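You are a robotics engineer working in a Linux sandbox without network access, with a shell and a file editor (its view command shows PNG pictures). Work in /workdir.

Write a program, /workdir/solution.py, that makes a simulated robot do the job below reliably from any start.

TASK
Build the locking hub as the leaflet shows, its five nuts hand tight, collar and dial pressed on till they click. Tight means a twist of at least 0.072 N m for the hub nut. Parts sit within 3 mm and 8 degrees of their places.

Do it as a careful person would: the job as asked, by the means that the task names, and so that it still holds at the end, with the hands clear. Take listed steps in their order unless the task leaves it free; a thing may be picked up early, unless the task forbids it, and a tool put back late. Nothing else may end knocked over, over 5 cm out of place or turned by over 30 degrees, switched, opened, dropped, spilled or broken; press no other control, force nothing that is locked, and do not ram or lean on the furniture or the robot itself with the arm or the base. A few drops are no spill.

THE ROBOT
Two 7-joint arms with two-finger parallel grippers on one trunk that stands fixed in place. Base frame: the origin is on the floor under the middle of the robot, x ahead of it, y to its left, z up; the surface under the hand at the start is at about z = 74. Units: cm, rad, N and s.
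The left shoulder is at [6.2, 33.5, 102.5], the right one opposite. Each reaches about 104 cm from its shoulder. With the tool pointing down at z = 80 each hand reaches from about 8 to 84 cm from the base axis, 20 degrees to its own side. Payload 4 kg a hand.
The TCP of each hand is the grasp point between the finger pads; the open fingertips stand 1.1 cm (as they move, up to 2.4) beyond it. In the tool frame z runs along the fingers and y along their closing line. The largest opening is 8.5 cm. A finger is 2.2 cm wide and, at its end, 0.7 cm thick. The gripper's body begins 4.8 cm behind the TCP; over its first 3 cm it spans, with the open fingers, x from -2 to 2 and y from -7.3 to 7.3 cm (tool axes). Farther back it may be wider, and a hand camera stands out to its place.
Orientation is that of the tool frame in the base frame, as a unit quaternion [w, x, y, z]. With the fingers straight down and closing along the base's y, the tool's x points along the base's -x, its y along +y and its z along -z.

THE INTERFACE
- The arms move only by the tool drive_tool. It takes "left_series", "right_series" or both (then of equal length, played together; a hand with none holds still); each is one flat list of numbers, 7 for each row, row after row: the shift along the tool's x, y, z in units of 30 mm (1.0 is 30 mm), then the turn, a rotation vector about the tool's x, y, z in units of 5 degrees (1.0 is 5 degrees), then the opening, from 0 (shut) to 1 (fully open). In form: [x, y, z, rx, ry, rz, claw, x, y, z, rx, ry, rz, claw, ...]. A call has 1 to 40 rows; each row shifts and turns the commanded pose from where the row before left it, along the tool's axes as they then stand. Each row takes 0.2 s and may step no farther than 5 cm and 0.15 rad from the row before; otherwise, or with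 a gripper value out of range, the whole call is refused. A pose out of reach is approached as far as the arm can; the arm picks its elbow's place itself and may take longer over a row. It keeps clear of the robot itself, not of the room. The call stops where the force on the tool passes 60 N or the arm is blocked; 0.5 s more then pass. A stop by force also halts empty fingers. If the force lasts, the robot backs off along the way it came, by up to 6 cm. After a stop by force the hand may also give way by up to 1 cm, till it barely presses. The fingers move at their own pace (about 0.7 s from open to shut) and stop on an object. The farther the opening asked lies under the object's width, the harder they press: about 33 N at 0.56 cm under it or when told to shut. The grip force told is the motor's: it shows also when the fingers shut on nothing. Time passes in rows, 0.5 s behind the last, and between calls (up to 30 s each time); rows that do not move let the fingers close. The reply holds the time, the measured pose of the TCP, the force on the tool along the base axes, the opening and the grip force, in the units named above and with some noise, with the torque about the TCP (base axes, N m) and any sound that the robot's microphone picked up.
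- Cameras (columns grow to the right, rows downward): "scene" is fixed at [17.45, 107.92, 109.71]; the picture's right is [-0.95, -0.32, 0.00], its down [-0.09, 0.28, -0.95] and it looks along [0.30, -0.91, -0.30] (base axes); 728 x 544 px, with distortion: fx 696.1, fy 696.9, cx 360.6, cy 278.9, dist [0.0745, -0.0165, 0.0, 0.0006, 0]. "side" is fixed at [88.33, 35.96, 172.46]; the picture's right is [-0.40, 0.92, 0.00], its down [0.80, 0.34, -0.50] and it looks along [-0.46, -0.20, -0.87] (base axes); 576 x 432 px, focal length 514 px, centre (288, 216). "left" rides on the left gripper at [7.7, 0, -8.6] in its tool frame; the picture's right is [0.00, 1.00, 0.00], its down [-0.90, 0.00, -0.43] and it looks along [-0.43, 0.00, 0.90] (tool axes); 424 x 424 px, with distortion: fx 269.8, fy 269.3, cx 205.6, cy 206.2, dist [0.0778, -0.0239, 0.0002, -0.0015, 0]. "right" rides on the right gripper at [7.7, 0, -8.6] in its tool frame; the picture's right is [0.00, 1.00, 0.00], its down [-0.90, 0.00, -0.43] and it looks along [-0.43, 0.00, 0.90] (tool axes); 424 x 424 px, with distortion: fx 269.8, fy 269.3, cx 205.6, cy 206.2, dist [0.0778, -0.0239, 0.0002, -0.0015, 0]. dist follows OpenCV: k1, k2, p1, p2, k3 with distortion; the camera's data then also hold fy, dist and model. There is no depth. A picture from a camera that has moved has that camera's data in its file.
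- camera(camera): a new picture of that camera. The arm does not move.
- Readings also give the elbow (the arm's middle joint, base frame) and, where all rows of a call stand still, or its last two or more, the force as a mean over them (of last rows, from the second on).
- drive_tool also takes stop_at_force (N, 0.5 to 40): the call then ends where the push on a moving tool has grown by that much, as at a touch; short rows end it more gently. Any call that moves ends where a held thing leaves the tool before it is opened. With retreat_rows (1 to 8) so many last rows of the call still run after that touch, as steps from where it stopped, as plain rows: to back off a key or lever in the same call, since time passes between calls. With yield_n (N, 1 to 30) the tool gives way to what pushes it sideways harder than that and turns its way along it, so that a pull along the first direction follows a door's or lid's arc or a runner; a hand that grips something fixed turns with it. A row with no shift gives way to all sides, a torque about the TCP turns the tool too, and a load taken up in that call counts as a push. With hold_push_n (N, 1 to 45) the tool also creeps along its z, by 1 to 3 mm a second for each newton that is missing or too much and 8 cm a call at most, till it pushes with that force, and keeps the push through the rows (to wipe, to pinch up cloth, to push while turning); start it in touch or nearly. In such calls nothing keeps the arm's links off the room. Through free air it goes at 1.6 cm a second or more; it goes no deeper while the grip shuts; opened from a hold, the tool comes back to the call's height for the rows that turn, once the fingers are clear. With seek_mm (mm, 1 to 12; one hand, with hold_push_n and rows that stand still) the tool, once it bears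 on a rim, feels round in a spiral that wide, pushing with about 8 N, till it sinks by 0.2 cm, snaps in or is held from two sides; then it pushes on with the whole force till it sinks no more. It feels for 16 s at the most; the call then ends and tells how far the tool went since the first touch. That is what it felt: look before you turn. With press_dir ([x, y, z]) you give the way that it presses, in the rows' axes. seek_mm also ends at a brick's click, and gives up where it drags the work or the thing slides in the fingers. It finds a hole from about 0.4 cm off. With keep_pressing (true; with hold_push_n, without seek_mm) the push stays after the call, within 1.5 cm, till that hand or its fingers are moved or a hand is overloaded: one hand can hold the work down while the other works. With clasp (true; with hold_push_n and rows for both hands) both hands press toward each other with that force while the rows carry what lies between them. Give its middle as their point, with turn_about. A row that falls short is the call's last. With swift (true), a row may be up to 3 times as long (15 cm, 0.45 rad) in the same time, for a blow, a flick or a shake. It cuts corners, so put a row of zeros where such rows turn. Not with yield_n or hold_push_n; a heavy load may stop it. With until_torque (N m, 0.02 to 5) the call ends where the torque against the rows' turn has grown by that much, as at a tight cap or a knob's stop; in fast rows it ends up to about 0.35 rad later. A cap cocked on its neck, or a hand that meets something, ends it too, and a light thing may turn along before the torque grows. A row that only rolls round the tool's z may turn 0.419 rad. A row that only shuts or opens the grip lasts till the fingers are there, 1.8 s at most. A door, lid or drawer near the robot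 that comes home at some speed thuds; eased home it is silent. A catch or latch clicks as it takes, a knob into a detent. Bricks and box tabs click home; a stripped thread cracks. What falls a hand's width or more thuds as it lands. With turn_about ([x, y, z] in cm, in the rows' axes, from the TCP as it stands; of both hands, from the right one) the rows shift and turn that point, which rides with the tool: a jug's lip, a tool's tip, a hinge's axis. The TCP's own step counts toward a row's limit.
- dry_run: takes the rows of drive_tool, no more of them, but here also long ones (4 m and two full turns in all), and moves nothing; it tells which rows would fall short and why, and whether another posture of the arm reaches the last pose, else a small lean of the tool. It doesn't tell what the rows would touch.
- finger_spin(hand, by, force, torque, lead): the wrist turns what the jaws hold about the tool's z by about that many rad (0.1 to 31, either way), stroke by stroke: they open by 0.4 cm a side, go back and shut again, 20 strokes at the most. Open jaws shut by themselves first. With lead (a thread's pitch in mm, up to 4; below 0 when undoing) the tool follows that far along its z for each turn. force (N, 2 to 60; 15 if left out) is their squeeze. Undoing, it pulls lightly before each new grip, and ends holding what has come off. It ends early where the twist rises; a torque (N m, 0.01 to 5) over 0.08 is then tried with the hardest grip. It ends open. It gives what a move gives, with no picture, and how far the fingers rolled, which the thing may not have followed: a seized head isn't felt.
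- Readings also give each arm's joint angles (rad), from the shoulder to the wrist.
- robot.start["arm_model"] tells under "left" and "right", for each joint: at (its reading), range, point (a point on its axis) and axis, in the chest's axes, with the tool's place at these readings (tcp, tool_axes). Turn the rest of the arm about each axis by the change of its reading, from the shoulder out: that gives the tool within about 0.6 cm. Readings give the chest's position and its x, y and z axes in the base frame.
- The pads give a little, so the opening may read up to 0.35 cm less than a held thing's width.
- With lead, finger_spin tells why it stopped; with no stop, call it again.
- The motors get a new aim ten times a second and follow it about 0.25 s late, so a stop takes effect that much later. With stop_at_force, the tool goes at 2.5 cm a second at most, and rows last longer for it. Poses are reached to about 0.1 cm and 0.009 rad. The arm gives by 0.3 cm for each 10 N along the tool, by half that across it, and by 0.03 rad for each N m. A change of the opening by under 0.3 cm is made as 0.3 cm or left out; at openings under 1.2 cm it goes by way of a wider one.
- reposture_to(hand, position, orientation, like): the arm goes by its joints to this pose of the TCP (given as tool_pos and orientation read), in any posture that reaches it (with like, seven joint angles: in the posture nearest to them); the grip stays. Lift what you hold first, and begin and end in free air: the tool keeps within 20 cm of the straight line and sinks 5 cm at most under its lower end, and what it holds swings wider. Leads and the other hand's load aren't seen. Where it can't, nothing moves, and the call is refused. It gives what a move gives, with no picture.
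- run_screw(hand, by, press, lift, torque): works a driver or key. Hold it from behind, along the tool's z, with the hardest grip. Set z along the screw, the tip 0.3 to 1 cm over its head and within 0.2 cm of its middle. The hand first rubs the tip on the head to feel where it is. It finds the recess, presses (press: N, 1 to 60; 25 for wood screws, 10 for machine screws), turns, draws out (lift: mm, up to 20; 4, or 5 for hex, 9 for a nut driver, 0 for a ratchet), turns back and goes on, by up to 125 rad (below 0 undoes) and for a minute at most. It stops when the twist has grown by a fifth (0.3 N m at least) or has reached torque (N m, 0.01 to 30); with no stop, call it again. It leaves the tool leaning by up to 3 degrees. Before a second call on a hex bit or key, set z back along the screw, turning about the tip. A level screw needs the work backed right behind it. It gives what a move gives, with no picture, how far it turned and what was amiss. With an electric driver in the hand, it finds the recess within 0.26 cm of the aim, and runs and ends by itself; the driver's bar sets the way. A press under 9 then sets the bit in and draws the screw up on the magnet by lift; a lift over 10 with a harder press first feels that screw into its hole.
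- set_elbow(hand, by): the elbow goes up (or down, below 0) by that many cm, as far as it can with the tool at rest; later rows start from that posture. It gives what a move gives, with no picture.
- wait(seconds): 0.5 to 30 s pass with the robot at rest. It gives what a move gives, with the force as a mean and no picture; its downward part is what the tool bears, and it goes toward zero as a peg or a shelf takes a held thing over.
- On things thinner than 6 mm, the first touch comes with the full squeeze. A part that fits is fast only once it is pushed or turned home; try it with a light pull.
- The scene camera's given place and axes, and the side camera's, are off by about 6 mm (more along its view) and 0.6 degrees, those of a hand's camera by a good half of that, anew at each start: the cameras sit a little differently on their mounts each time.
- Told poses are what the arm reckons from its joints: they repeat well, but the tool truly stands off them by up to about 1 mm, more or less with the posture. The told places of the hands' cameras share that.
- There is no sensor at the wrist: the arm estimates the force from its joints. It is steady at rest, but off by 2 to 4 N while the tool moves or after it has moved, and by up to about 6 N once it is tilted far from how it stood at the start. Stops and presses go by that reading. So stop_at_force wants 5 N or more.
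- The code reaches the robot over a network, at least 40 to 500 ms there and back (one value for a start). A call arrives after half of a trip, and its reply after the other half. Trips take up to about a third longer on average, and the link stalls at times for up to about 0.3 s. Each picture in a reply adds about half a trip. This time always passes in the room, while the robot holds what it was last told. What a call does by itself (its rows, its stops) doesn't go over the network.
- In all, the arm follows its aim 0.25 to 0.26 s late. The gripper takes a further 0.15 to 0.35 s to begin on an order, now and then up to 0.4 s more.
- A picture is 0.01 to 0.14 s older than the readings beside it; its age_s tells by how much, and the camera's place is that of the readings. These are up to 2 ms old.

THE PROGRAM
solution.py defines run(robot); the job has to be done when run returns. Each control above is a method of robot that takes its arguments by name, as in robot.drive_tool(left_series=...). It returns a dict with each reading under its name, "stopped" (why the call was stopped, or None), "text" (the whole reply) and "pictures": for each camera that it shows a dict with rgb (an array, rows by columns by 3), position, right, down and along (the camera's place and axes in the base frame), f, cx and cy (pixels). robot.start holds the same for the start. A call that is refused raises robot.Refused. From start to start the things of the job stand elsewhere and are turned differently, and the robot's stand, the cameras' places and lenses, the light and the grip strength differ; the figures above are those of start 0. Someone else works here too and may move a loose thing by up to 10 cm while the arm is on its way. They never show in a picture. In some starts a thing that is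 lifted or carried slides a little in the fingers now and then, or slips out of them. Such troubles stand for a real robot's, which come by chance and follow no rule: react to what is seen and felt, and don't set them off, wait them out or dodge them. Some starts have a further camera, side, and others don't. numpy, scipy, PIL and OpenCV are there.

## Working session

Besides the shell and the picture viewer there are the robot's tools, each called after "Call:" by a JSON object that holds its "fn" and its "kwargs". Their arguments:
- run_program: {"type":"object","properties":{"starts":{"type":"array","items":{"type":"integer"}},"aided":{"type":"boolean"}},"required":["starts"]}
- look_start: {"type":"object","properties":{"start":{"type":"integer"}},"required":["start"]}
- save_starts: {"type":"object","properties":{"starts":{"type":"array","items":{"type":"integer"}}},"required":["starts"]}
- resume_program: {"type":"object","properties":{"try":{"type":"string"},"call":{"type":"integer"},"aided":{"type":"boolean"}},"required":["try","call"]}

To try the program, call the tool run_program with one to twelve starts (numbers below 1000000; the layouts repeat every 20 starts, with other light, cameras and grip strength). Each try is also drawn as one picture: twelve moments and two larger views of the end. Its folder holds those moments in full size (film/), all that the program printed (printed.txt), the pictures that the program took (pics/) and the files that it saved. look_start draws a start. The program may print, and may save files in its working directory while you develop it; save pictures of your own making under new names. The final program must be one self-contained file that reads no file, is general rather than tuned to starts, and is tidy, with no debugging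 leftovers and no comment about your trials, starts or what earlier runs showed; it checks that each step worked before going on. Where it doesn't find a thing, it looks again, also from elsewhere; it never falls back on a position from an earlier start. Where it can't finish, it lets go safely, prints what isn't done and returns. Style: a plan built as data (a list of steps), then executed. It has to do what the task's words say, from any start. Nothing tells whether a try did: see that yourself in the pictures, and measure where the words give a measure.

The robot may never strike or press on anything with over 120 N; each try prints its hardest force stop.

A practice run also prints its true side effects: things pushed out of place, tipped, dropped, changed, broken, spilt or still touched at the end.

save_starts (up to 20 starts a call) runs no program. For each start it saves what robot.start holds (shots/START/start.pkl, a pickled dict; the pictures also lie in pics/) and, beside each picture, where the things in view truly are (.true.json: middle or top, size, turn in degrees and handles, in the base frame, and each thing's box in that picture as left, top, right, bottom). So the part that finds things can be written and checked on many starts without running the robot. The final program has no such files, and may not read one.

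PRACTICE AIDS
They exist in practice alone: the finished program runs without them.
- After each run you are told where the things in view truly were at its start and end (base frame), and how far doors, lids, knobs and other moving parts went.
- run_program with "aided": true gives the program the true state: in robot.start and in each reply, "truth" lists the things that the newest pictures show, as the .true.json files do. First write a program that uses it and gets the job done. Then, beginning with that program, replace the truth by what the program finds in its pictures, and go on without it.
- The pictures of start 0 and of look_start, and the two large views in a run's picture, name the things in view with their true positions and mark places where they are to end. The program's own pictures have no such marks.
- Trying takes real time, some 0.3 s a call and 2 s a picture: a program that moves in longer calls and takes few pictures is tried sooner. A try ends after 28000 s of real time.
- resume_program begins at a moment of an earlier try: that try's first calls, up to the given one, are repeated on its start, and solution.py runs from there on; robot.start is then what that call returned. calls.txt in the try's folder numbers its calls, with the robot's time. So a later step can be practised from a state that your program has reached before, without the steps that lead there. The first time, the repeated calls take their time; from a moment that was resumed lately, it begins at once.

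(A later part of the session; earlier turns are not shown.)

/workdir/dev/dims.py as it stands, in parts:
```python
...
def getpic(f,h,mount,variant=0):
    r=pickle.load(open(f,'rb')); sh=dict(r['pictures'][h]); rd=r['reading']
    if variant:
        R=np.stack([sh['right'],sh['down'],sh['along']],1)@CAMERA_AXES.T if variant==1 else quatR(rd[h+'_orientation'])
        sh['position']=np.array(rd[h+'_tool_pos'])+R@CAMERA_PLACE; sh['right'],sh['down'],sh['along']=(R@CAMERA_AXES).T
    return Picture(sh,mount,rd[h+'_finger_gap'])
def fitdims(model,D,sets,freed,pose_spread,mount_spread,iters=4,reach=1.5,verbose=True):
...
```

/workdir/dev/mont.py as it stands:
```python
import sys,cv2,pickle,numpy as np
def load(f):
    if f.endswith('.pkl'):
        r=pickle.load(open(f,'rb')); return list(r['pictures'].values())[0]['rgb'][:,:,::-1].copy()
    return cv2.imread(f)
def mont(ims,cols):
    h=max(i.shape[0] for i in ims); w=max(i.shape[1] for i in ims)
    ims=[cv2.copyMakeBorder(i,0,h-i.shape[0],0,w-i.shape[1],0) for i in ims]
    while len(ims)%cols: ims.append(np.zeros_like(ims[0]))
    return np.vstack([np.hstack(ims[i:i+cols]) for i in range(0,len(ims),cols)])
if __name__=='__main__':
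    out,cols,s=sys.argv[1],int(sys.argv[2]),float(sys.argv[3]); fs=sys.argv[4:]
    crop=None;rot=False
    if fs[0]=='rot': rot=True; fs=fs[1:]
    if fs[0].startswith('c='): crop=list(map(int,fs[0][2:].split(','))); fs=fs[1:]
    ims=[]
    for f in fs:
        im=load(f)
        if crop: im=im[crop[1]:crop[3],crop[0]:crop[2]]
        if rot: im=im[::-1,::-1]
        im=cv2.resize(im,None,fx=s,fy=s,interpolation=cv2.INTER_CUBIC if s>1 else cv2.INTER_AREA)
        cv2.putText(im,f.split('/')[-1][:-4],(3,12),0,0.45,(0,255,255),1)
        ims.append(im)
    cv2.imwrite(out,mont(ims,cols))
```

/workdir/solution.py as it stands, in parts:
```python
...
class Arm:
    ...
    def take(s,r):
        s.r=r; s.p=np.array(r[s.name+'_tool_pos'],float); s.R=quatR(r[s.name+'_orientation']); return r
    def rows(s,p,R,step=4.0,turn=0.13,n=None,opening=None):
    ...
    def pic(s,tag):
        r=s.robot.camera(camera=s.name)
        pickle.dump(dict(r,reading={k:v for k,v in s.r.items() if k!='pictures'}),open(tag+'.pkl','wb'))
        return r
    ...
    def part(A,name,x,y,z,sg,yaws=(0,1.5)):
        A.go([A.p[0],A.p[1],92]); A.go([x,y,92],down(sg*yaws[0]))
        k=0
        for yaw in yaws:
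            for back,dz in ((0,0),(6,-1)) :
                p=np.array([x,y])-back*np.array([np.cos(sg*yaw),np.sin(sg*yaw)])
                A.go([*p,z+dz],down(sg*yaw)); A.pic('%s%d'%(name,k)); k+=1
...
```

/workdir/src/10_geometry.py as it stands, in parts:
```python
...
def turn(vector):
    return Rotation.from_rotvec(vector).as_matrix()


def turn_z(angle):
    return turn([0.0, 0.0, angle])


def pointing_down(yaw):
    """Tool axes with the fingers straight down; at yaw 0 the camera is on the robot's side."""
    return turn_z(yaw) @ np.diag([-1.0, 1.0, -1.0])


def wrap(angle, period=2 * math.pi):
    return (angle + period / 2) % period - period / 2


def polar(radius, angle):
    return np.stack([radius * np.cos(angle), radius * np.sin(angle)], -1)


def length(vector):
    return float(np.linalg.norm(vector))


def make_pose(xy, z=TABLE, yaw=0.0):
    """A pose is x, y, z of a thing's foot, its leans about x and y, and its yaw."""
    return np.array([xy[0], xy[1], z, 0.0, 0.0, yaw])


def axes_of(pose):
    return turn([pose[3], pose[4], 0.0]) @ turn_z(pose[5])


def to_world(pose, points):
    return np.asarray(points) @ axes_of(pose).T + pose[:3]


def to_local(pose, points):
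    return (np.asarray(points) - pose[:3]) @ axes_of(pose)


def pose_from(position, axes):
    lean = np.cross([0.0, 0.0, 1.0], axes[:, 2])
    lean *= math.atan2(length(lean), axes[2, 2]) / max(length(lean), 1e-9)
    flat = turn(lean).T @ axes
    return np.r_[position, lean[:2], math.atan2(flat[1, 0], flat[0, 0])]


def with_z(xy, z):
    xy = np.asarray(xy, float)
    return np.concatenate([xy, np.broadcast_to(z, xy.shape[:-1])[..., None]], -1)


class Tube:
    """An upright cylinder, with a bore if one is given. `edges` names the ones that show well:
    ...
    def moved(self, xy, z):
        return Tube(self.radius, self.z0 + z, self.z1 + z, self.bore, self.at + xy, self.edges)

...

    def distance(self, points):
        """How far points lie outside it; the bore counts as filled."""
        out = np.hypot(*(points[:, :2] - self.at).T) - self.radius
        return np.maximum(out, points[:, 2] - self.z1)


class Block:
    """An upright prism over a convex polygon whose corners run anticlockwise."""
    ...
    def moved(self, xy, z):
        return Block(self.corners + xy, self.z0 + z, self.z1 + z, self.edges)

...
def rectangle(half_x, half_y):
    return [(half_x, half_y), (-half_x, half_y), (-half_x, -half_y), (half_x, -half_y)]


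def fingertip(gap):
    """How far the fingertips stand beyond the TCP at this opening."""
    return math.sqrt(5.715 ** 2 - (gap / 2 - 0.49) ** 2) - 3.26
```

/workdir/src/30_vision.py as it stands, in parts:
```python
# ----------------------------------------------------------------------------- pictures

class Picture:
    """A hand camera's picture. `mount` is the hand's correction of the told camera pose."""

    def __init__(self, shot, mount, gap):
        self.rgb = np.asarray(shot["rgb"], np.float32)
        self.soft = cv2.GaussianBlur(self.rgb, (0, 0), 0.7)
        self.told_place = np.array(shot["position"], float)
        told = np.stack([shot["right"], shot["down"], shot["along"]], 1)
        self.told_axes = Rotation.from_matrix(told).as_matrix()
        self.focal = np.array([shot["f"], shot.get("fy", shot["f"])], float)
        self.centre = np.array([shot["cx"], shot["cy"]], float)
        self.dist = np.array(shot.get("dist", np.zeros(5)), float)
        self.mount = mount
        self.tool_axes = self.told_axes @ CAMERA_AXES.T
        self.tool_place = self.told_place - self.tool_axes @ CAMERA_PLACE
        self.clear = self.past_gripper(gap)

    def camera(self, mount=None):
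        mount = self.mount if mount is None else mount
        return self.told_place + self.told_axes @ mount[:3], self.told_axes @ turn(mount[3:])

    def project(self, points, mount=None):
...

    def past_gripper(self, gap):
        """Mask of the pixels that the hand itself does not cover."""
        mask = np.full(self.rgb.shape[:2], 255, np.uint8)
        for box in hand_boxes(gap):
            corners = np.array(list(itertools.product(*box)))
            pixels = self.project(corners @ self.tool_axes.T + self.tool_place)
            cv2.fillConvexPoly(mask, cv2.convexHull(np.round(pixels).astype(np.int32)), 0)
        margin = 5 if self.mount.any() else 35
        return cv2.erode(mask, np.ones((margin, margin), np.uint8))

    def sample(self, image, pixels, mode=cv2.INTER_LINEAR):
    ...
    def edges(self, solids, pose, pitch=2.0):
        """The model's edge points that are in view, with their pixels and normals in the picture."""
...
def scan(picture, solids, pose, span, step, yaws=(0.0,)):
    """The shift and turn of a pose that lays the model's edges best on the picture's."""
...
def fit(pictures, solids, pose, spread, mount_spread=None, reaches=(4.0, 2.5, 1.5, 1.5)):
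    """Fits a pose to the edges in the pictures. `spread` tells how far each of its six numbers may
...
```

View /workdir/dev/a.png

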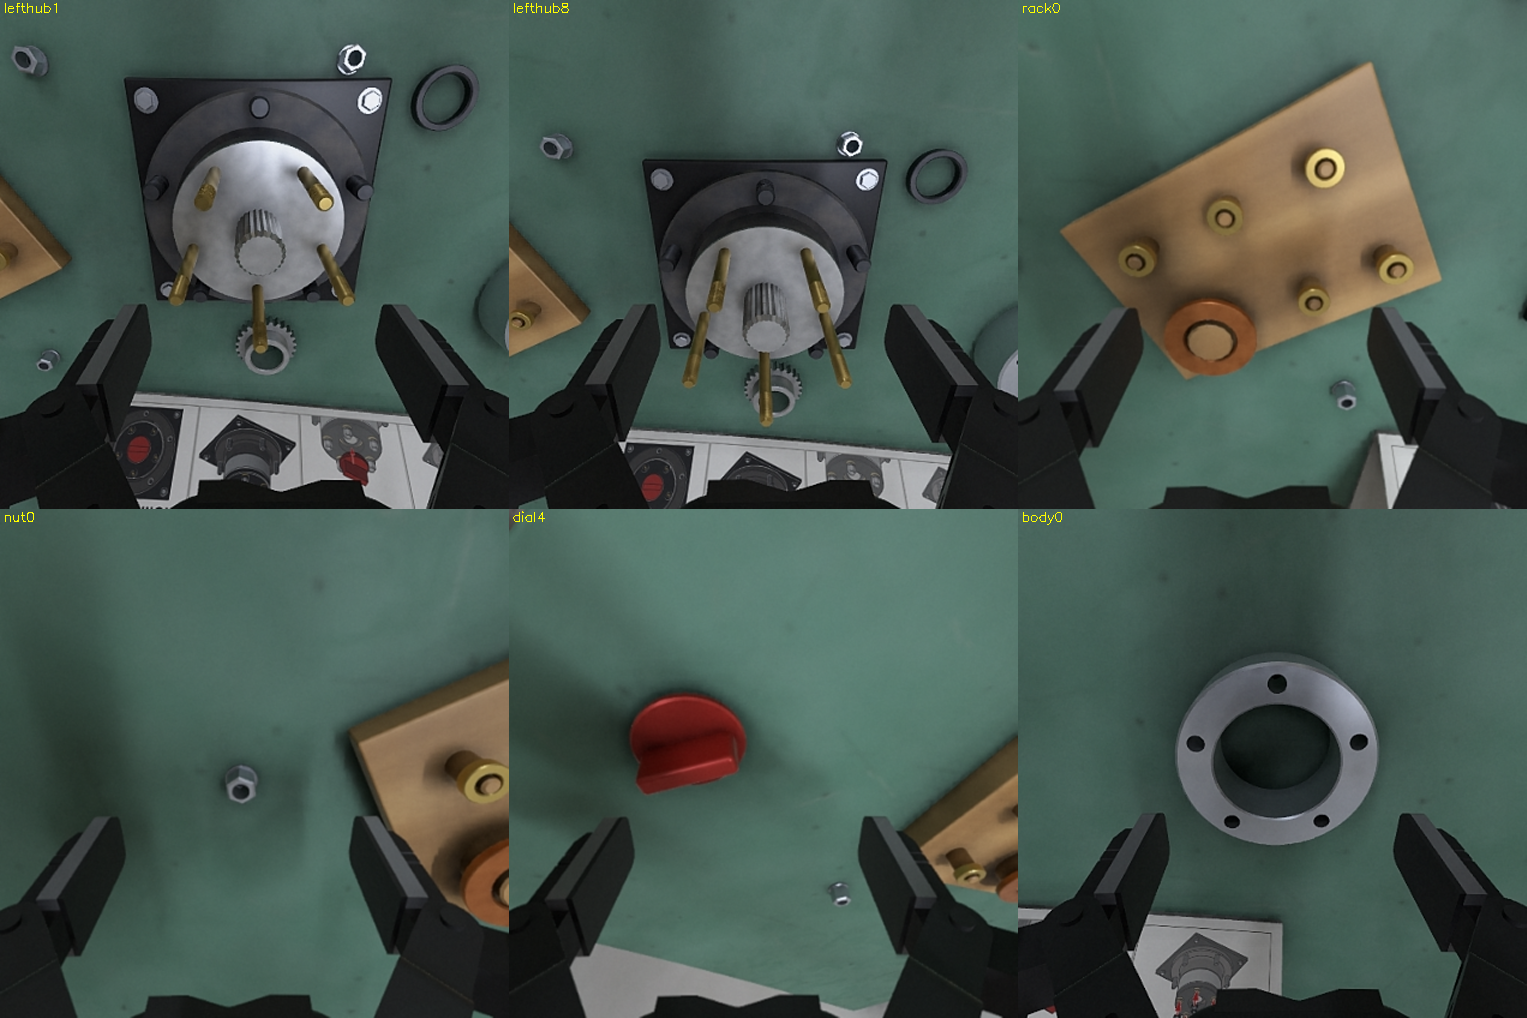

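View /workdir/dev/b.png

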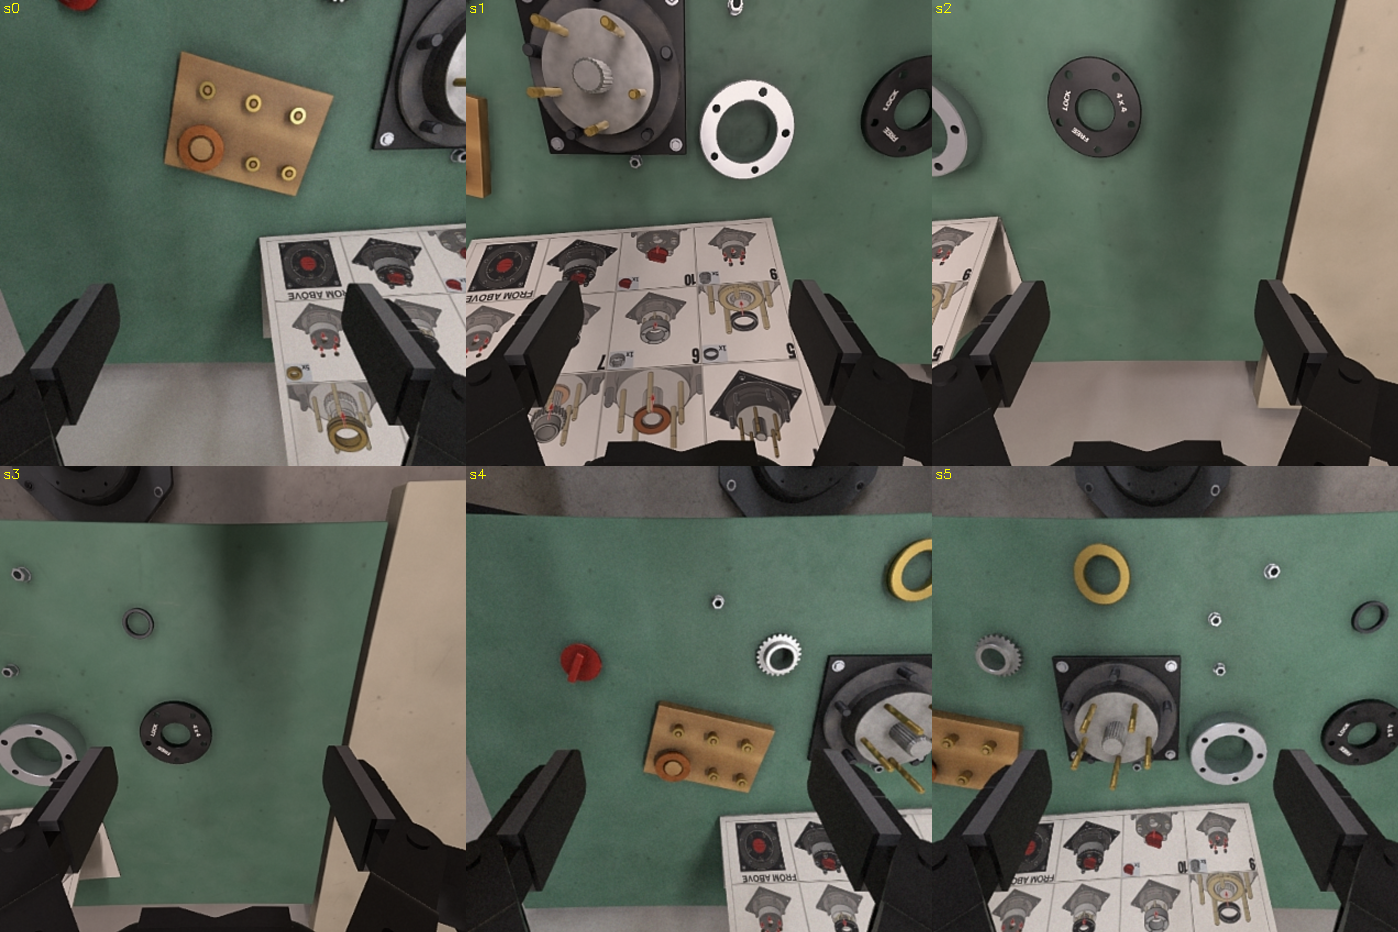

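```bash
cd /workdir; python - <<'E'
import re
p='src/10_geometry.py'; s=open(p).read()
a=s.index('def pointing_down'); b=s.index('def wrap')
s=s[:a]+s[b:]
s=s.replace('''def with_z(xy, z):''','''def compose(pose, inner):
    """The pose of something whose pose within `pose` is `inner`."""
    whole = pose_from(to_world(pose, inner[:3]), axes_of(pose) @ axes_of(inner))
    whole[5] = pose[5] + inner[5] + wrap(whole[5] - pose[5] - inner[5])
    return whole


def invert(pose):
    inverse = pose_from(to_local(pose, np.zeros(3)), axes_of(pose).T)
    inverse[5] = wrap(inverse[5] + pose[5]) - pose[5]
    return inverse


def raised(pose, height):
    return pose + [0, 0, height, 0, 0, 0]


def with_z(xy, z):''')
s=s.replace('''    def distance(self, points):
        """How far points lie outside it; the bore counts as filled."""''','''    def hull(self):
        rim = self.at + polar(self.radius, np.linspace(0, 2 * math.pi, 24, False))
        return np.r_[with_z(rim, self.z0), with_z(rim, self.z1)]

    def distance(self, points):
        """How far points lie outside it; the bore counts as filled."""''')
s=s.replace('''    def distance(self, points):
        out = (points[:, :2] @''','''    def hull(self):
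        return np.r_[with_z(self.corners, self.z0), with_z(self.corners, self.z1)]

    def distance(self, points):
        out = (points[:, :2] @''')
a=s.index('def fingertip'); s=s[:a].rstrip()+'\n\n\n'
open(p,'w').write(s)

p='src/30_vision.py'; s=open(p).read()
s=s.replace('''    """A hand camera's picture. `mount` is the hand's correction of the told camera pose."""

    def __init__(self, shot, mount, gap):''','''    """A hand camera's picture, taken with the TCP at `tool_place` and the fingers `gap` apart.
    `mount` is that hand's correction of the camera's nominal pose."""

    def __init__(self, shot, tool_place, gap, mount):''')
s=s.replace('''        self.told_place = np.array(shot["position"], float)
''','')
s=s.replace('''        self.tool_place = self.told_place - self.tool_axes @ CAMERA_PLACE
''','''        self.tool_place = np.array(tool_place, float)
        self.told_place = self.tool_place + self.tool_axes @ CAMERA_PLACE
''')
s=s.replace('''    def past_gripper(self, gap):
        """Mask of the pixels that the hand itself does not cover."""
        mask = np.full(self.rgb.shape[:2], 255, np.uint8)
        for box in hand_boxes(gap):
            corners = np.array(list(itertools.product(*box)))
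            pixels = self.project(corners @ self.tool_axes.T + self.tool_place)
            cv2.fillConvexPoly(mask, cv2.convexHull(np.round(pixels).astype(np.int32)), 0)
        margin = 5 if self.mount.any() else 35
        return cv2.erode(mask, np.ones((margin, margin), np.uint8))
''','''    def cover(self, hulls, margin):
        """Takes the pixels that these convex bodies cover out of use."""
        mask = np.full(self.rgb.shape[:2], 255, np.uint8)
        for hull in hulls:
            cv2.fillConvexPoly(mask, cv2.convexHull(np.round(self.project(hull)).astype(np.int32)), 0)
        self.clear = self.clear & cv2.erode(mask, np.ones((margin, margin), np.uint8))

    def without(self, solids, pose, margin=5):
        rest = copy.copy(self)
        rest.cover([to_world(pose, solid.hull()) for solid in solids], margin)
        return rest
''')
s=s.replace('''        self.clear = self.past_gripper(gap)
''','''        self.clear = np.full(self.rgb.shape[:2], 255, np.uint8)
        corners = np.array([list(itertools.product(*box)) for box in hand_boxes(gap)])
        self.cover(corners @ self.tool_axes.T + self.tool_place, 5 if mount.any() else 35)
''')
open(p,'w').write(s)
E
cat > src/00_head.py <<'E'
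import copy
import itertools
import math
from dataclasses import dataclass

import cv2
import numpy as np
from scipy.spatial.transform import Rotation

TABLE = 74.0


E
cat > src/20_models.py <<'E'
# ----------------------------------------------------------------------------- the hand's shape

FULL_GAP = 8.5
TOOL_IN_HAND = np.diag([-1.0, 1.0, -1.0])
CAMERA_PLACE = np.array([7.7, 0.0, -8.6])
CAMERA_AXES = turn([0.0, -0.4455, 0.0]) @ turn_z(math.pi / 2)


def fingertip(gap):
    """How far the fingertips stand beyond the TCP at this opening."""
    return math.sqrt(5.715 ** 2 - (gap / 2 - 0.49) ** 2) - 3.26


def hand_boxes(gap):
    """The fingers, their links and the gripper's body, as x, y and z ranges in tool axes."""
    tip, inner = fingertip(gap), gap / 2
    boxes = [((-3.0, 3.0), (-3.8, 3.8), (-7.8, -6.0))]
    for x, y0, y1, z0, z1 in ((1.1, inner, inner + 0.75, tip - 3.8, tip),
                              (0.8, inner + 0.7, inner + 1.5, tip - 3.8, tip - 0.9),
                              (1.4, inner + 0.4, inner + 3.0, tip - 6.0, tip - 3.6),
                              (2.0, max(inner - 1.0, 0.0), inner + 3.2, -7.8, tip - 4.2)):
        boxes += [((-x, x), (y0, y1), (z0, z1)), ((-x, x), (-y1, -y0), (z0, z1))]
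    return boxes


def hand_underside(gap):
    """Points on the downward faces of the fingers, the wrist and the camera, in the hand's frame."""
    boxes = hand_boxes(gap) + [((-4.6, 4.6), (-4.6, 4.6), (-30.0, -12.0)), ((3.0, 11.0), (-2.6, 2.6), (-13.0, -6.8))]
    faces = [with_z(np.stack(np.meshgrid(*(np.linspace(a, b, int((b - a) / 0.5) + 2) for a, b in (xs, ys))), -1), zs[1])
             for xs, ys, zs in boxes]
    return np.concatenate([face.reshape(-1, 3) for face in faces]) @ TOOL_IN_HAND


# ----------------------------------------------------------------------------- the things (cm)

FIFTH = 2 * math.pi / 5
STUDS = polar(4.42, FIFTH * np.arange(5))
FLANGE, SHAFT_TOP, STUD_TOP = 5.2, 9.1, 11.08

HUB = ([Block(rectangle(8.53, 8.53), 0.0, 0.8, "t"), Tube(7.84, 0.8, 2.24, edges="t"),
        Tube(5.42, 2.24, FLANGE, edges="t"), Tube(1.4, FLANGE, SHAFT_TOP - 0.15, edges="s"),
        Tube(1.24, SHAFT_TOP - 0.15, SHAFT_TOP, edges="t")]
       + [Tube(0.37, FLANGE, STUD_TOP - 0.15, at=at, edges="bs") for at in STUDS]
       + [Tube(0.27, STUD_TOP - 0.15, STUD_TOP, at=at, edges="t") for at in STUDS]
       + [Tube(0.46, 2.24, 4.4, at=-at * 7.02 / 4.42, edges="t") for at in STUDS]
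       + [Tube(0.79, 0.8, 0.93, at=at, edges="t") for at in rectangle(7.23, 7.23)])


def stud_holes(z):
    return [Tube(0.44, z, z, at=at, edges="t") for at in STUDS]


@dataclass(frozen=True, eq=False)
class Part:
    name: str
    solids: list
    width: float            # between the pads
    grip_height: float      # of the fingertips over the part's foot
    in_hand: tuple          # x and y of the part's axis in the hand's frame
    period: float           # the turn after which it looks the same; 0 if it is round
    grip_turn: float        # its yaw in the hand's frame
    entry: float            # height of its foot over the table where it meets its mate
    release: float          # ... where the fingers let go
    seat: float             # ... in the end


WASHER = Part("thrust washer", [Tube(2.6, 0.0, 0.4, 1.47, edges="tib")],
              5.2, -0.2, (0.55, 0.0), 0.0, 0.0, SHAFT_TOP, FLANGE + 1.7, FLANGE)
GEAR = Part("drive gear", [Tube(2.65, 0.0, 1.0, edges=""), Tube(1.945, 1.0, 2.4, 1.47, edges="tib")],
            3.9, 1.2, (0.55, 0.0), 0.0, 0.0, SHAFT_TOP, FLANGE + 0.55, FLANGE + 0.4)
RING = Part("clutch ring", [Tube(3.2, 0.0, 1.4, 2.06, edges="tibj")],
            6.4, 0.3, (0.55, 0.0), 0.0, 0.0, FLANGE + 2.8, FLANGE + 1.55, FLANGE + 1.4)
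COLLAR = Part("retaining collar", [Tube(1.9, 0.0, 0.8, 1.48, edges="tibj")],
              3.8, 0.2, (0.0, 0.0), 0.0, 0.0, SHAFT_TOP, FLANGE + 2.8, FLANGE + 2.8)
BODY = Part("hub body", [Tube(5.4, 0.0, 3.4, 3.4, edges="tib")] + stud_holes(3.4),
            2.18, 1.6, (0.0, 4.31), FIFTH, math.pi / 2, STUD_TOP, FLANGE + 1.4, FLANGE)
COVER = Part("hub cover", [Tube(5.38, 0.0, 1.2, 2.22, edges="tibj")] + stud_holes(1.2),
             3.45, 0.2, (0.0, 3.655), FIFTH, math.pi / 2, STUD_TOP, FLANGE + 3.9, FLANGE + 3.4)
SPACER = Part("stud spacer", [Tube(0.84, 0.0, 0.5, 0.465, edges="tib")],
              1.68, -0.15, (0.0, 0.0), 0.0, 0.0, STUD_TOP, FLANGE + 4.95, FLANGE + 4.6)
NUT = Part("hub nut", [Tube(0.8, 0.0, 0.2, edges="b"), Tube(0.39, 1.3, 1.3, edges="t"),
                       Block(polar(0.75, np.arange(6) * math.pi / 3), 0.2, 1.3, "ts")],
           1.3, 0.35, (0.0, 0.0), math.pi / 3, 0.0, STUD_TOP, STUD_TOP, FLANGE + 5.1)
DIAL = Part("dial", [Tube(2.57, 0.6, 1.0, edges="t"), Block(rectangle(2.06, 0.45), 1.0, 3.05, "ts")],
            0.9, 1.15, (0.0, 0.0), math.pi, 0.0, FLANGE + 4.6, FLANGE + 4.0, FLANGE + 4.0)


E
cat > src/40_hand.py <<'E'
# ----------------------------------------------------------------------------- moving a hand

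class Hand:
    """An arm. Its poses are the TCP's, with the fingers down; at yaw 0 the camera is on the robot's side."""

    def __init__(self, robot, name):
        self.robot, self.name = robot, name
        self.side = 1 if name == "left" else -1
        self.shoulder = np.array([6.2, 33.5 * self.side])
        self.mount = np.zeros(6)
        self.aim = np.zeros(6)
        self.opening = FULL_GAP
        self.note(robot.start)
        self.aim = self.pose.copy()

    def note(self, reply):
        w, x, y, z = reply[self.name + "_orientation"]
        axes = Rotation.from_quat([x, y, z, w]).as_matrix() @ TOOL_IN_HAND
        self.pose = pose_from(reply[self.name + "_tool_pos"], axes)
        self.pose[5] = self.aim[5] + wrap(self.pose[5] - self.aim[5])
        self.gap = reply[self.name + "_finger_gap"]
        self.force = np.array(reply[self.name + "_wrist_force"])
        self.reply = reply

    def yaw_range(self, xy):
        """The yaws that the wrist takes with ease at a place."""
        away = xy - self.shoulder
        middle = math.atan2(away[1], away[0]) + self.side * 3.1
        return middle - 2.65, middle + 2.65

    def rows_to(self, target, step):
        change = target - self.aim
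        count = max(1, math.ceil(max(length(change[:3]) / step, length(change[3:]) / 0.14)))
        poses = [self.aim + change * k / count for k in range(count + 1)]
        rows = []
        for one, other in zip(poses, poses[1:]):
            axes, next_axes = axes_of(one) @ TOOL_IN_HAND, axes_of(other) @ TOOL_IN_HAND
            spin = Rotation.from_matrix(axes.T @ next_axes).as_rotvec(degrees=True)
            rows.append([*((other - one)[:3] @ axes / 3), *(spin / 5), self.opening / FULL_GAP])
        return rows

    def drive(self, rows, **options):
        """Plays rows; returns why they were stopped, if they were."""
        for first in range(0, len(rows), 40):
            series = [float(value) for row in rows[first:first + 40] for value in row]
            self.note(self.robot.drive_tool(**{self.name + "_series": series}, **options))
            log(self, options)  #DEV
            if self.reply["stopped"]:
                break
        if self.reply["stopped"] or "hold_push_n" in options:
            self.aim = self.pose.copy()
        return self.reply["stopped"]

    def move(self, target, step=4.0, **options):
        rows = self.rows_to(target, step)
        self.aim = np.array(target, float)
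        return self.drive(rows, **options)

    def still(self, count=1):
        return [[0.0] * 6 + [self.opening / FULL_GAP]] * count

    def grip(self, gap):
        self.opening = min(gap, FULL_GAP)
        self.drive(self.still())

    def look(self):
        shot = self.robot.camera(camera=self.name)["pictures"][self.name]
        keep(self, shot)  #DEV
        return Picture(shot, self.pose[:3], self.gap, self.mount)


E
cat > dev/hooks.py <<'E'
import pickle as _pickle
_N=[0]; VERBOSE=[True]; _CALLS=[0]
np.set_printoptions(suppress=True,linewidth=200,precision=3)
_LOG=open('motion.txt','a')
def log(h,options):
    r=h.reply
    print('t%.1f'%r['t'],h.name[0],'pose',h.pose,'err',h.pose-h.aim,'gap',h.gap,'F',h.force,r.get(h.name+'_grip_force'),options,r['stopped'],'|',' '.join(l for l in r['text'].split('\n') if not l.startswith(('left','right','chest','t:')))[:300],file=_LOG,flush=True)
def keep(h,shot):
    shot=dict(shot); 
    _pickle.dump(dict(pictures={h.name:shot},hand=h.name,pose=h.pose.copy(),gap=h.gap,mount=h.mount.copy(),t=h.reply['t']),open('p%03d.pkl'%_N[0],'wb'))
    print('   pic',_N[0],file=_LOG,flush=True); _N[0]+=1
def dbg(*a):
    print('[%d]'%(_N[0]-1),*[np.round(x,3) if isinstance(x,(np.ndarray,float)) else x for x in a]); print('#',*a,file=_LOG,flush=True)
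E
cat > dev/build.py <<'E'
import sys,glob
final='--final' in sys.argv
extra=[a for a in sys.argv[1:] if not a.startswith('--')]
fs=sorted(glob.glob('/workdir/src/[0-9]*.py'))
s=''.join(open(f).read() for f in fs)
if final: s=''.join(l for l in s.splitlines(True) if not l.rstrip().endswith('#DEV'))
else: s+='\n'+open('/workdir/dev/hooks.py').read()+''.join('\n'+open('/workdir/dev/'+e).read() for e in extra)
open('/workdir/solution.py','w').write(s.rstrip()+'\n')
compile(s,'solution.py','exec'); print(len(s.splitlines()),'lines')
E
cat > dev/load.py <<'E'
import glob,pickle,os
for _f in sorted(glob.glob('/workdir/src/[0-9]*.py')):
    exec(compile(open(_f).read(),_f,'exec'))
np.set_printoptions(suppress=True,linewidth=170,precision=3)
def dbg(*a): print(*[np.round(x,3) if isinstance(x,(np.ndarray,float)) else x for x in a])
def getpic(f,mount=None):
    r=pickle.load(open(f,'rb')); h,sh=list(r['pictures'].items())[0]
    if 'pose' in r:
        p=Picture(sh,r['pose'][:3],r['gap'],r['mount'] if mount is None else mount); p.hand=r['pose']; return p
    m=np.zeros(6) if mount is None else mount
    if 'reading' in r: return Picture(sh,r['reading'][h+'_tool_pos'],r['reading'][h+'_finger_gap'],m)
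    R=np.stack([sh['right'],sh['down'],sh['along']],1)@CAMERA_AXES.T
    return Picture(sh,np.array(sh['position'])-R@CAMERA_PLACE,8.5,m)
def draw(pic,items,s=3,crop=None):
    im=cv2.resize(pic.rgb[:,:,::-1].astype(np.uint8),None,fx=s,fy=s,interpolation=cv2.INTER_CUBIC)
    allp=[]
    for (solids,pose),c in zip(items,[(0,0,255),(255,255,0),(255,0,255)]*20):
        _,px,_=pic.edges(solids,pose); allp.append(px)
        for u in (px+.5)*s-.5: im[int(round(u[1])),int(round(u[0]))]=c
        if s>3:
            for u in (px+.5)*s-.5: cv2.circle(im,(int(round(u[0])),int(round(u[1]))),1,c,-1)
    if crop=='mask':
        m=cv2.resize(pic.clear,None,fx=s,fy=s,interpolation=cv2.INTER_NEAREST); im[m==0]//=2; im[m==0,0]+=80
    elif crop:
        a=allp[0]; c=((a.min(0)+a.max(0))/2*s).astype(int) if len(a) else np.array([212,212])*s
        im=cv2.getRectSubPix(im,(crop,crop),(float(c[0]),float(c[1])))
    return im
from mont import mont
E
cat > dev/e6.py <<'E'
CARRY=TABLE+18.5
def calibrate(hand,hub):
    pics=[]
    lo,hi=hand.yaw_range(hub[:2]); y0=lo if hand.side>0 else hi
    for dyaw,z,back in [(0,26,0),(0,15.5,0),(1.0,16,4),(2.1,15.5,0),(3.1,15.5,0),(3.1,24,0)]:
        yaw=y0+hand.side*dyaw
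        hand.move(make_pose(hub[:2]-polar(back,yaw),TABLE+z,yaw)); pics.append(hand.look())
    P=[]
    for p in pics:
        q,sc=scan(p,HUB,hub,1.3,0.12); q,sh=fit([p],HUB,q,[1,1,1,0,0,.1]); P.append(q)
    A=np.vstack([np.c_[np.eye(3)[:,:2],-p.told_axes] for p in pics]); b=np.concatenate([q[:3]-[0,0,TABLE] for q in P])
    x=np.linalg.lstsq(A,b,rcond=None)[0]; hand.mount[:3]=x[2:]
    hand.hub,sh=fit(pics,HUB,make_pose(x[:2],TABLE,np.median([q[5] for q in P])),[1,1,0,0,0,.1],[.4,.4,.4,.007,.007,.007])
    dbg('hub',hand.name,hand.hub,hand.mount,sh)
def steer(hand,target,step=1.0,**o):
    """move so that the measured pose comes to target, using the last residual"""
    err=hand.pose-hand.aim
    return hand.move(target-err,step,**o)
def held_pose(part,flip=1):
    return np.array([part.in_hand[0],part.in_hand[1]*flip,-fingertip(part.width)-part.grip_height,0,0,part.grip_turn*flip])
def grasp_pose(part,pose,yaw,flip=1):
    held=held_pose(part,flip); p=pose.copy()
    if part.period: p[5]+=round((yaw+held[5]-p[5])/part.period)*part.period
    else: p[5]=yaw+held[5]
    return compose(p,invert(held))
def pick(hand,part,pose,yaw,flip=1):
    hand.opening=FULL_GAP
    hand.move(np.r_[hand.aim[:2],max(CARRY,hand.aim[2]),0,0,hand.aim[5]])
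    hand.move(make_pose(pose[:2],CARRY,yaw))
    h=max(s.z1 for s in part.solids)
    hand.move(make_pose(pose[:2],pose[2]+h+6,yaw))
    p=hand.look()
    pose,sc=scan(p,part.solids,pose,0.6,0.08,np.arange(0,part.period,0.08) if part.period else (0.,))
    sp=[.5,.5,.08,0,0,.2*(part.period>0)]
    pose,sh=fit([p],part.solids,pose,sp); dbg('seen',part.name,pose,sc,sh)
    g=grasp_pose(part,pose,yaw,flip)
    hand.opening=min(FULL_GAP,part.width+1.3)
    hand.move(raised(g,h-part.grip_height+2.0))
    steer(hand,raised(g,h-part.grip_height+0.4))
    p=hand.look()
    z=pose[2]
    pose,sh=fit([p],part.solids,pose,sp); dbg('seen',part.name,pose,sh)
    g=grasp_pose(part,pose,yaw,flip)
    st=steer(hand,g,0.4,stop_at_force=8)
    dbg('at grasp',hand.pose-g,st)
    hand.grip(0); 
    held=held_pose(part,flip)
    before=compose(invert(hand.pose),pose); 
    dbg('gap',hand.gap,'expected held',before,hand.force)
    held[[0,2]]=before[[0,2]]
    hand.move(raised(hand.aim,1.5),0.5)
    hand.move(np.r_[hand.aim[:2],CARRY,hand.aim[3:]],2.5)
    return see_held(hand,part,held)[0]
def see_held(hand,part,held):
    p=hand.look()
    pose,sh=fit([p],part.solids,compose(hand.pose,held),[.2,.2,.05,.03,.03,.1*(part.period>0)])
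    held=compose(invert(hand.pose),pose); dbg('held',held,sh,'gap',hand.gap,hand.force)
    return held,p,pose
def hubsolids(stack):
    return HUB+[s.moved(xy,part.seat) for part,xy in stack for s in part.solids]
def align(hand,part,held,site,yaw,stack):
    def target(hub,held,z):
        p=compose(hub,make_pose(site,z)); 
        if part.period and part is not NUT:
            p[5]+=(math.pi/2 if part is DIAL else 0); p[5]+=round((yaw+held[5]-p[5])/part.period)*part.period
        else: p[5]=yaw+held[5]
        held=held.copy()
        if part in (SPACER,NUT,COLLAR,DIAL): held[3:5]=0
        return compose(p,invert(held))
    t=target(hand.hub,held,part.entry+3)
    hand.move(np.r_[t[:2],hand.aim[2],t[3:]],3.0)
    hand.move(t,2.0)
    steer(hand,target(hand.hub,held,part.entry+1.2))
    held,p,pose=see_held(hand,part,held)
    hub,sh=fit([p.without(part.solids,pose)],hubsolids(stack),hand.hub,[.1,.1,.1,0,0,.005],reaches=(2.5,1.5,1.5)); dbg('hub now',hub-hand.hub,sh)
    steer(hand,target(hub,held,part.entry+0.6),0.3)
    dbg('miss',hand.pose-target(hub,held,part.entry+0.6))
    steer(hand,target(hub,held,part.entry+0.2),0.2)
    dbg('miss',hand.pose-target(hub,held,part.entry+0.2))
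    return lambda z:target(hub,held,z)
def drop(hand,part,held,site,yaw,stack):
    T=align(hand,part,held,site,yaw,stack)
    st=steer(hand,T(part.release),0.2,stop_at_force=10)
    dbg('inserted',hand.pose-T(part.release),st,hand.force)
    hand.look()
    if hand.pose[2]-T(part.release)[2]>0.3:
        hand.drive(hand.still(3),hold_push_n=8,seek_mm=3); dbg('seek',hand.pose-T(part.release),hand.reply['stopped'],hand.force); hand.look()
        st=hand.move(raised(hand.aim,T(part.release)[2]-hand.pose[2]),0.2,stop_at_force=10)
        dbg('inserted',hand.pose-T(part.release),st,hand.force)
    return T
def letgo(hand,part):
    hand.grip(part.width+0.7); hand.look()
    hand.move(np.r_[hand.aim[:2],CARRY-2,hand.aim[3:]],1.5)
    hand.opening=FULL_GAP
    hand.move(make_pose(hand.hub[:2],CARRY-1.5,hand.aim[5])); hand.look()
def park(hand):
    hand.move(np.r_[hand.aim[:2],max(CARRY,hand.aim[2]),0,0,hand.aim[5]])
    hand.move(make_pose((32,55*hand.side),106,hand.side*1.4))
def run(robot):
    L,R=Hand(robot,'left'),Hand(robot,'right')
    hub=make_pose((47.5,11.0))
    park(L); calibrate(R,hub); stack=[]; O=np.zeros(2)
    held=pick(R,WASHER,make_pose((55.1,-16.9),77),-0.5); drop(R,WASHER,held,O,R.hub[5],stack); letgo(R,WASHER); stack.append((WASHER,O))
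    park(R); calibrate(L,hub)
    held=pick(L,GEAR,make_pose((60.9,12.1)),1.57); drop(L,GEAR,held,O,L.hub[5],stack); letgo(L,GEAR); stack.append((GEAR,O))
    held=pick(L,RING,make_pose((34.4,37.8)),0.8); drop(L,RING,held,O,L.hub[5],stack); letgo(L,RING); stack.append((RING,O))
    held=pick(L,COLLAR,make_pose((40.3,23.1)),0.3); T=align(L,COLLAR,held,O,L.hub[5],stack)
    for f in (8,15,25,35):
        st=L.move(T(COLLAR.seat-1.2),0.1,stop_at_force=8); dbg('collar',L.pose-T(COLLAR.seat),st,L.force,L.reply['text'][-200:]); L.look()
    letgo(L,COLLAR)
    _pickle.dump({h.name:(h.mount,h.hub) for h in (L,R)},open('cal.pkl','wb'))
E
python dev/build.py e6.py
```

```text
602 lines
```

Call:
{"fn": "run_program", "kwargs": {"starts": [0], "aided": true}}

```text
start 0: the program ran to its end; ended at 163 s after 134 calls; force stops 0; side effects: none; picture: runs/007_start0/film.png
truly, at the start (base frame, cm): thrust washer middle [55.1, -16.9, 77.2], turned -63.0 degrees; drive gear middle [60.9, 12.1, 75.2], turned -173.0 degrees; clutch ring middle [34.4, 37.8, 74.7], turned 159.0 degrees; hub body middle [55.7, 35.8, 75.7], turned 162.0 degrees; hub cover middle [39.7, 52.8, 74.6], turned 25.0 degrees; stud spacer middle [45.6, -11.2, 77.2], turned -63.0 degrees; stud spacer middle [47.8, -15.6, 77.2], turned -63.0 degrees; stud spacer middle [50.1, -20.1, 77.2], turned -63.0 degrees; stud spacer middle [50.6, -7.3, 77.2], turned -63.0 degrees; stud spacer middle [52.5, -11.2, 77.2], turned -63.0 degrees; retaining collar middle [40.3, 23.1, 74.4], turned -145.0 degrees; hub nut middle [38.3, -2.9, 74.6], turned 174.0 degrees; hub nut middle [26.9, -15.3, 74.6], turned 177.0 degrees; hub nut middle [62.5, -8.1, 74.6], turned 95.0 degrees; hub nut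 middle [38.0, 16.8, 74.6], turned -98.0 degrees; hub nut middle [51.8, -29.3, 74.6], turned 157.0 degrees
truly, at the end (base frame, cm): thrust washer middle [47.5, 11.0, 79.4], turned -36.0 degrees; drive gear middle [47.5, 11.0, 80.8], turned 97.0 degrees; clutch ring middle [47.5, 11.1, 81.3], turned 114.0 degrees; hub body middle [55.7, 35.8, 75.7], turned 162.0 degrees; hub cover middle [39.7, 52.8, 74.6], turned 25.0 degrees; stud spacer middle [45.6, -11.2, 77.2], turned -63.0 degrees; stud spacer middle [47.8, -15.6, 77.2], turned -63.0 degrees; stud spacer middle [50.1, -20.1, 77.2], turned -63.0 degrees; stud spacer middle [50.6, -7.3, 77.2], turned -63.0 degrees; stud spacer middle [52.5, -11.2, 77.2], turned -63.0 degrees; retaining collar middle [47.5, 11.0, 82.6], turned -164.0 degrees; hub nut middle [38.3, -2.9, 74.6], turned 174.0 degrees; hub nut middle [26.9, -15.3, 74.6], turned 177.0 degrees; hub nut middle [62.5, -8.1, 74.6], turned 95.0 degrees; hub nut middle [38.0, 16.8, 74.6], turned -98.0 degrees; hub nut middle [51.8, -29.3, 74.6], turned 157.0 degrees
009  0.004  0.001]
[29] inserted [ 0.028  0.036 -0.006  0.005 -0.002  0.001] None [-1.8 -0.6 -1.3]
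[33] seen retaining collar [40.239 23.222 74.003  0.     0.     0.   ] 0.54889715 0.823
[34] seen retaining collar [40.277 23.235 73.979  0.     0.     0.   ] 0.702
[34] at grasp [-0.117  0.055  0.073  0.008  0.003  0.005] None
[34] gap 3.68 expected held [ 0.094 -0.087 -2.561 -0.008 -0.001 -0.305] [-0.8 -0.9  0. ]
[35] held [ 0.153  0.035 -2.554 -0.003 -0.038  0.   ] 0.758 gap 3.68 [-1.4 -1.2 -0.1]
[36] held [ 0.151  0.03  -2.555 -0.005 -0.039  0.   ] 0.784 gap 3.68 [-2.3 -0.1 -0.4]
[36] hub now [-0.046  0.022 -0.044  0.     0.    -0.   ] 0.853
[36] miss [-0.006 -0.002  0.069 -0.004  0.006 -0.001]
[36] miss [ 0.014 -0.012 -0.021  0.    -0.004  0.007]
[36] collar [ 0.054 -0.022  0.169  0.002 -0.004  0.007] stopped in row 17 (left hand): the force on the tool changed by as much as was asked; the commanded pose now lies on the row's line, as far along as the tool got [-0.6 -0.9  0.3] .0], [0.0, 1.0, 0.0], [0.0, 0.0, 1.0]]
stopped in row 17 (left hand): the force on the tool changed by as much as was asked; the commanded pose now lies on the row's line, as far along as the tool got
[37] collar [ 0.054 -0.022  0.169  0.004 -0.004 -0.003] stopped in row 6 (left hand): the force on the tool changed by as much as was asked; the commanded pose now lies on the row's line, as far along as the tool got [-1.  -0.9  0. ] 0.0], [0.0, 1.0, 0.0], [0.0, 0.0, 1.0]]
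stopped in row 6 (left hand): the force on the tool changed by as much as was asked; the commanded pose now lies on the row's line, as far along as the tool got
[38] collar [ 0.064 -0.022  0.169  0.002  0.004 -0.001] stopped in row 6 (left hand): the force on the tool changed by as much as was asked; the commanded pose now lies on the row's line, as far along as the tool got [-0.7 -0.2  0.6] 0.0], [0.0, 1.0, 0.0], [0.0, 0.0, 1.0]]
stopped in row 6 (left hand): the force on the tool changed by as much as was asked; the commanded pose now lies on the row's line, as far along as the tool got
[39] collar [ 0.054 -0.022  0.169  0.004 -0.002 -0.001] stopped in row 6 (left hand): the force on the tool changed by as much as was asked; the commanded pose now lies on the row's line, as far along as the tool got [-0.7 -0.8  0.2] 0.0], [0.0, 1.0, 0.0], [0.0, 0.0, 1.0]]
stopped in row 6 (left hand): the force on the tool changed by as much as was asked; the commanded pose now lies on the row's line, as far along as the tool got
```

```bash
cd /workdir; head -42 runs/007_start0/printed.txt | cut -c1-170; cd dev; python mont.py a.png 4 0.9 ../runs/007_start0/p0{08,09,10,11,12,23,24,29,30,36,37,42}.pkl
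```

```text
[5] hub right [47.504 11.046 74.     0.     0.     0.   ] [ 0.347 -0.207 -0.317 -0.004  0.003  0.002] 0.825
[6] seen thrust washer [ 55.165 -16.776  77.029   0.      0.      0.   ] 0.46196467 0.787
[7] seen thrust washer [ 55.122 -16.824  77.064   0.      0.      0.   ] 0.782
[7] at grasp [ 0.061  0.03  -0.035 -0.004  0.001  0.005] None
[7] gap 5.15 expected held [ 0.535 -0.033 -1.817  0.004  0.001  0.503] [ 0.4 -0.5 -0.5]
[8] held [ 0.55   0.006 -1.848  0.01  -0.007 -0.   ] 0.743 gap 5.15 [ 1.2 -1.5 -2.5]
[9] held [ 0.6    0.011 -1.857  0.017 -0.     0.   ] 0.733 gap 5.15 [ 0.3  0.  -0.4]
[9] hub now [-0.02   0.013  0.004  0.     0.     0.   ] 0.828
[9] miss [ 0.025 -0.009  0.019  0.009 -0.002 -0.008]
[9] miss [ 0.025  0.021 -0.021 -0.003  0.006  0.004]
[9] inserted [-0.005 -0.029 -0.021 -0.001 -0.004  0.004] None [ 0.7 -0.3 -0.1]
[18] hub left [47.523 11.08  74.     0.     0.    -0.007] [-0.577 -0.1   -0.325 -0.002 -0.001  0.005] 0.892
[19] seen drive gear [60.875 12.137 74.004  0.     0.     0.   ] 0.63817424 0.818
[20] seen drive gear [60.933 12.092 74.05   0.     0.     0.   ] 0.662
[20] at grasp [ 0.027 -0.082  0.054  0.001 -0.001 -0.005] None
[20] gap 3.97 expected held [ 0.627  0.021 -3.561  0.001  0.001 -1.572] [-1.4  0.   0.5]
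[21] held [ 0.679  0.094 -3.54   0.009 -0.027 -0.   ] 0.634 gap 3.97 [-1.8 -0.3 -1. ]
[22] held [ 0.703 -0.012 -3.527  0.012 -0.034 -0.   ] 0.631 gap 3.97 [-3.3 -0.5 -1.5]
[22] hub now [-0.022  0.027 -0.035  0.     0.     0.   ] 0.901
[22] miss [-0.02  -0.057  0.006  0.008 -0.002  0.007]
[22] miss [-0.01   0.023  0.026  0.    -0.006 -0.001]
[22] inserted [-0.01  -0.057  0.026 -0.004 -0.    -0.001] None [-2.5 -1.6  0.4]
[26] seen clutch ring [34.339 37.87  73.999  0.     0.     0.   ] 0.5872863 0.685
[27] seen clutch ring [34.307 37.837 74.033  0.     0.     0.   ] 0.707
[27] at grasp [-0.023 -0.002 -0.014 -0.006 -0.    -0.005] None
[27] gap 6.4 expected held [ 0.596  0.025 -2.075  0.007 -0.003 -0.792] [-2.   0.6  0.6]
[28] held [ 0.647  0.026 -2.096  0.008 -0.015 -0.   ] 0.679 gap 6.4 [-1.  -0.6 -2.5]
[29] held [ 0.671  0.023 -2.112  0.009 -0.018 -0.   ] 0.668 gap 6.4 [-1.2 -0.4 -1.5]
[29] hub now [-0.038  0.045 -0.018  0.     0.     0.   ] 0.857
[29] miss [-0.062 -0.034 -0.066  0.003 -0.002  0.001]
[29] miss [-0.042  0.046  0.004 -0.009  0.004  0.001]
[29] inserted [ 0.028  0.036 -0.006  0.005 -0.002  0.001] None [-1.8 -0.6 -1.3]
[33] seen retaining collar [40.239 23.222 74.003  0.     0.     0.   ] 0.54889715 0.823
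[34] seen retaining collar [40.277 23.235 73.979  0.     0.     0.   ] 0.702
[34] at grasp [-0.117  0.055  0.073  0.008  0.003  0.005] None
[34] gap 3.68 expected held [ 0.094 -0.087 -2.561 -0.008 -0.001 -0.305] [-0.8 -0.9  0. ]
[35] held [ 0.153  0.035 -2.554 -0.003 -0.038  0.   ] 0.758 gap 3.68 [-1.4 -1.2 -0.1]
[36] held [ 0.151  0.03  -2.555 -0.005 -0.039  0.   ] 0.784 gap 3.68 [-2.3 -0.1 -0.4]
[36] hub now [-0.046  0.022 -0.044  0.     0.    -0.   ] 0.853
[36] miss [-0.006 -0.002  0.069 -0.004  0.006 -0.001]
[36] miss [ 0.014 -0.012 -0.021  0.    -0.004  0.007]
[36] collar [ 0.054 -0.022  0.169  0.002 -0.004  0.007] stopped in row 17 (left hand): the force on the tool changed by as much as was asked; the commanded pose now lies 
```

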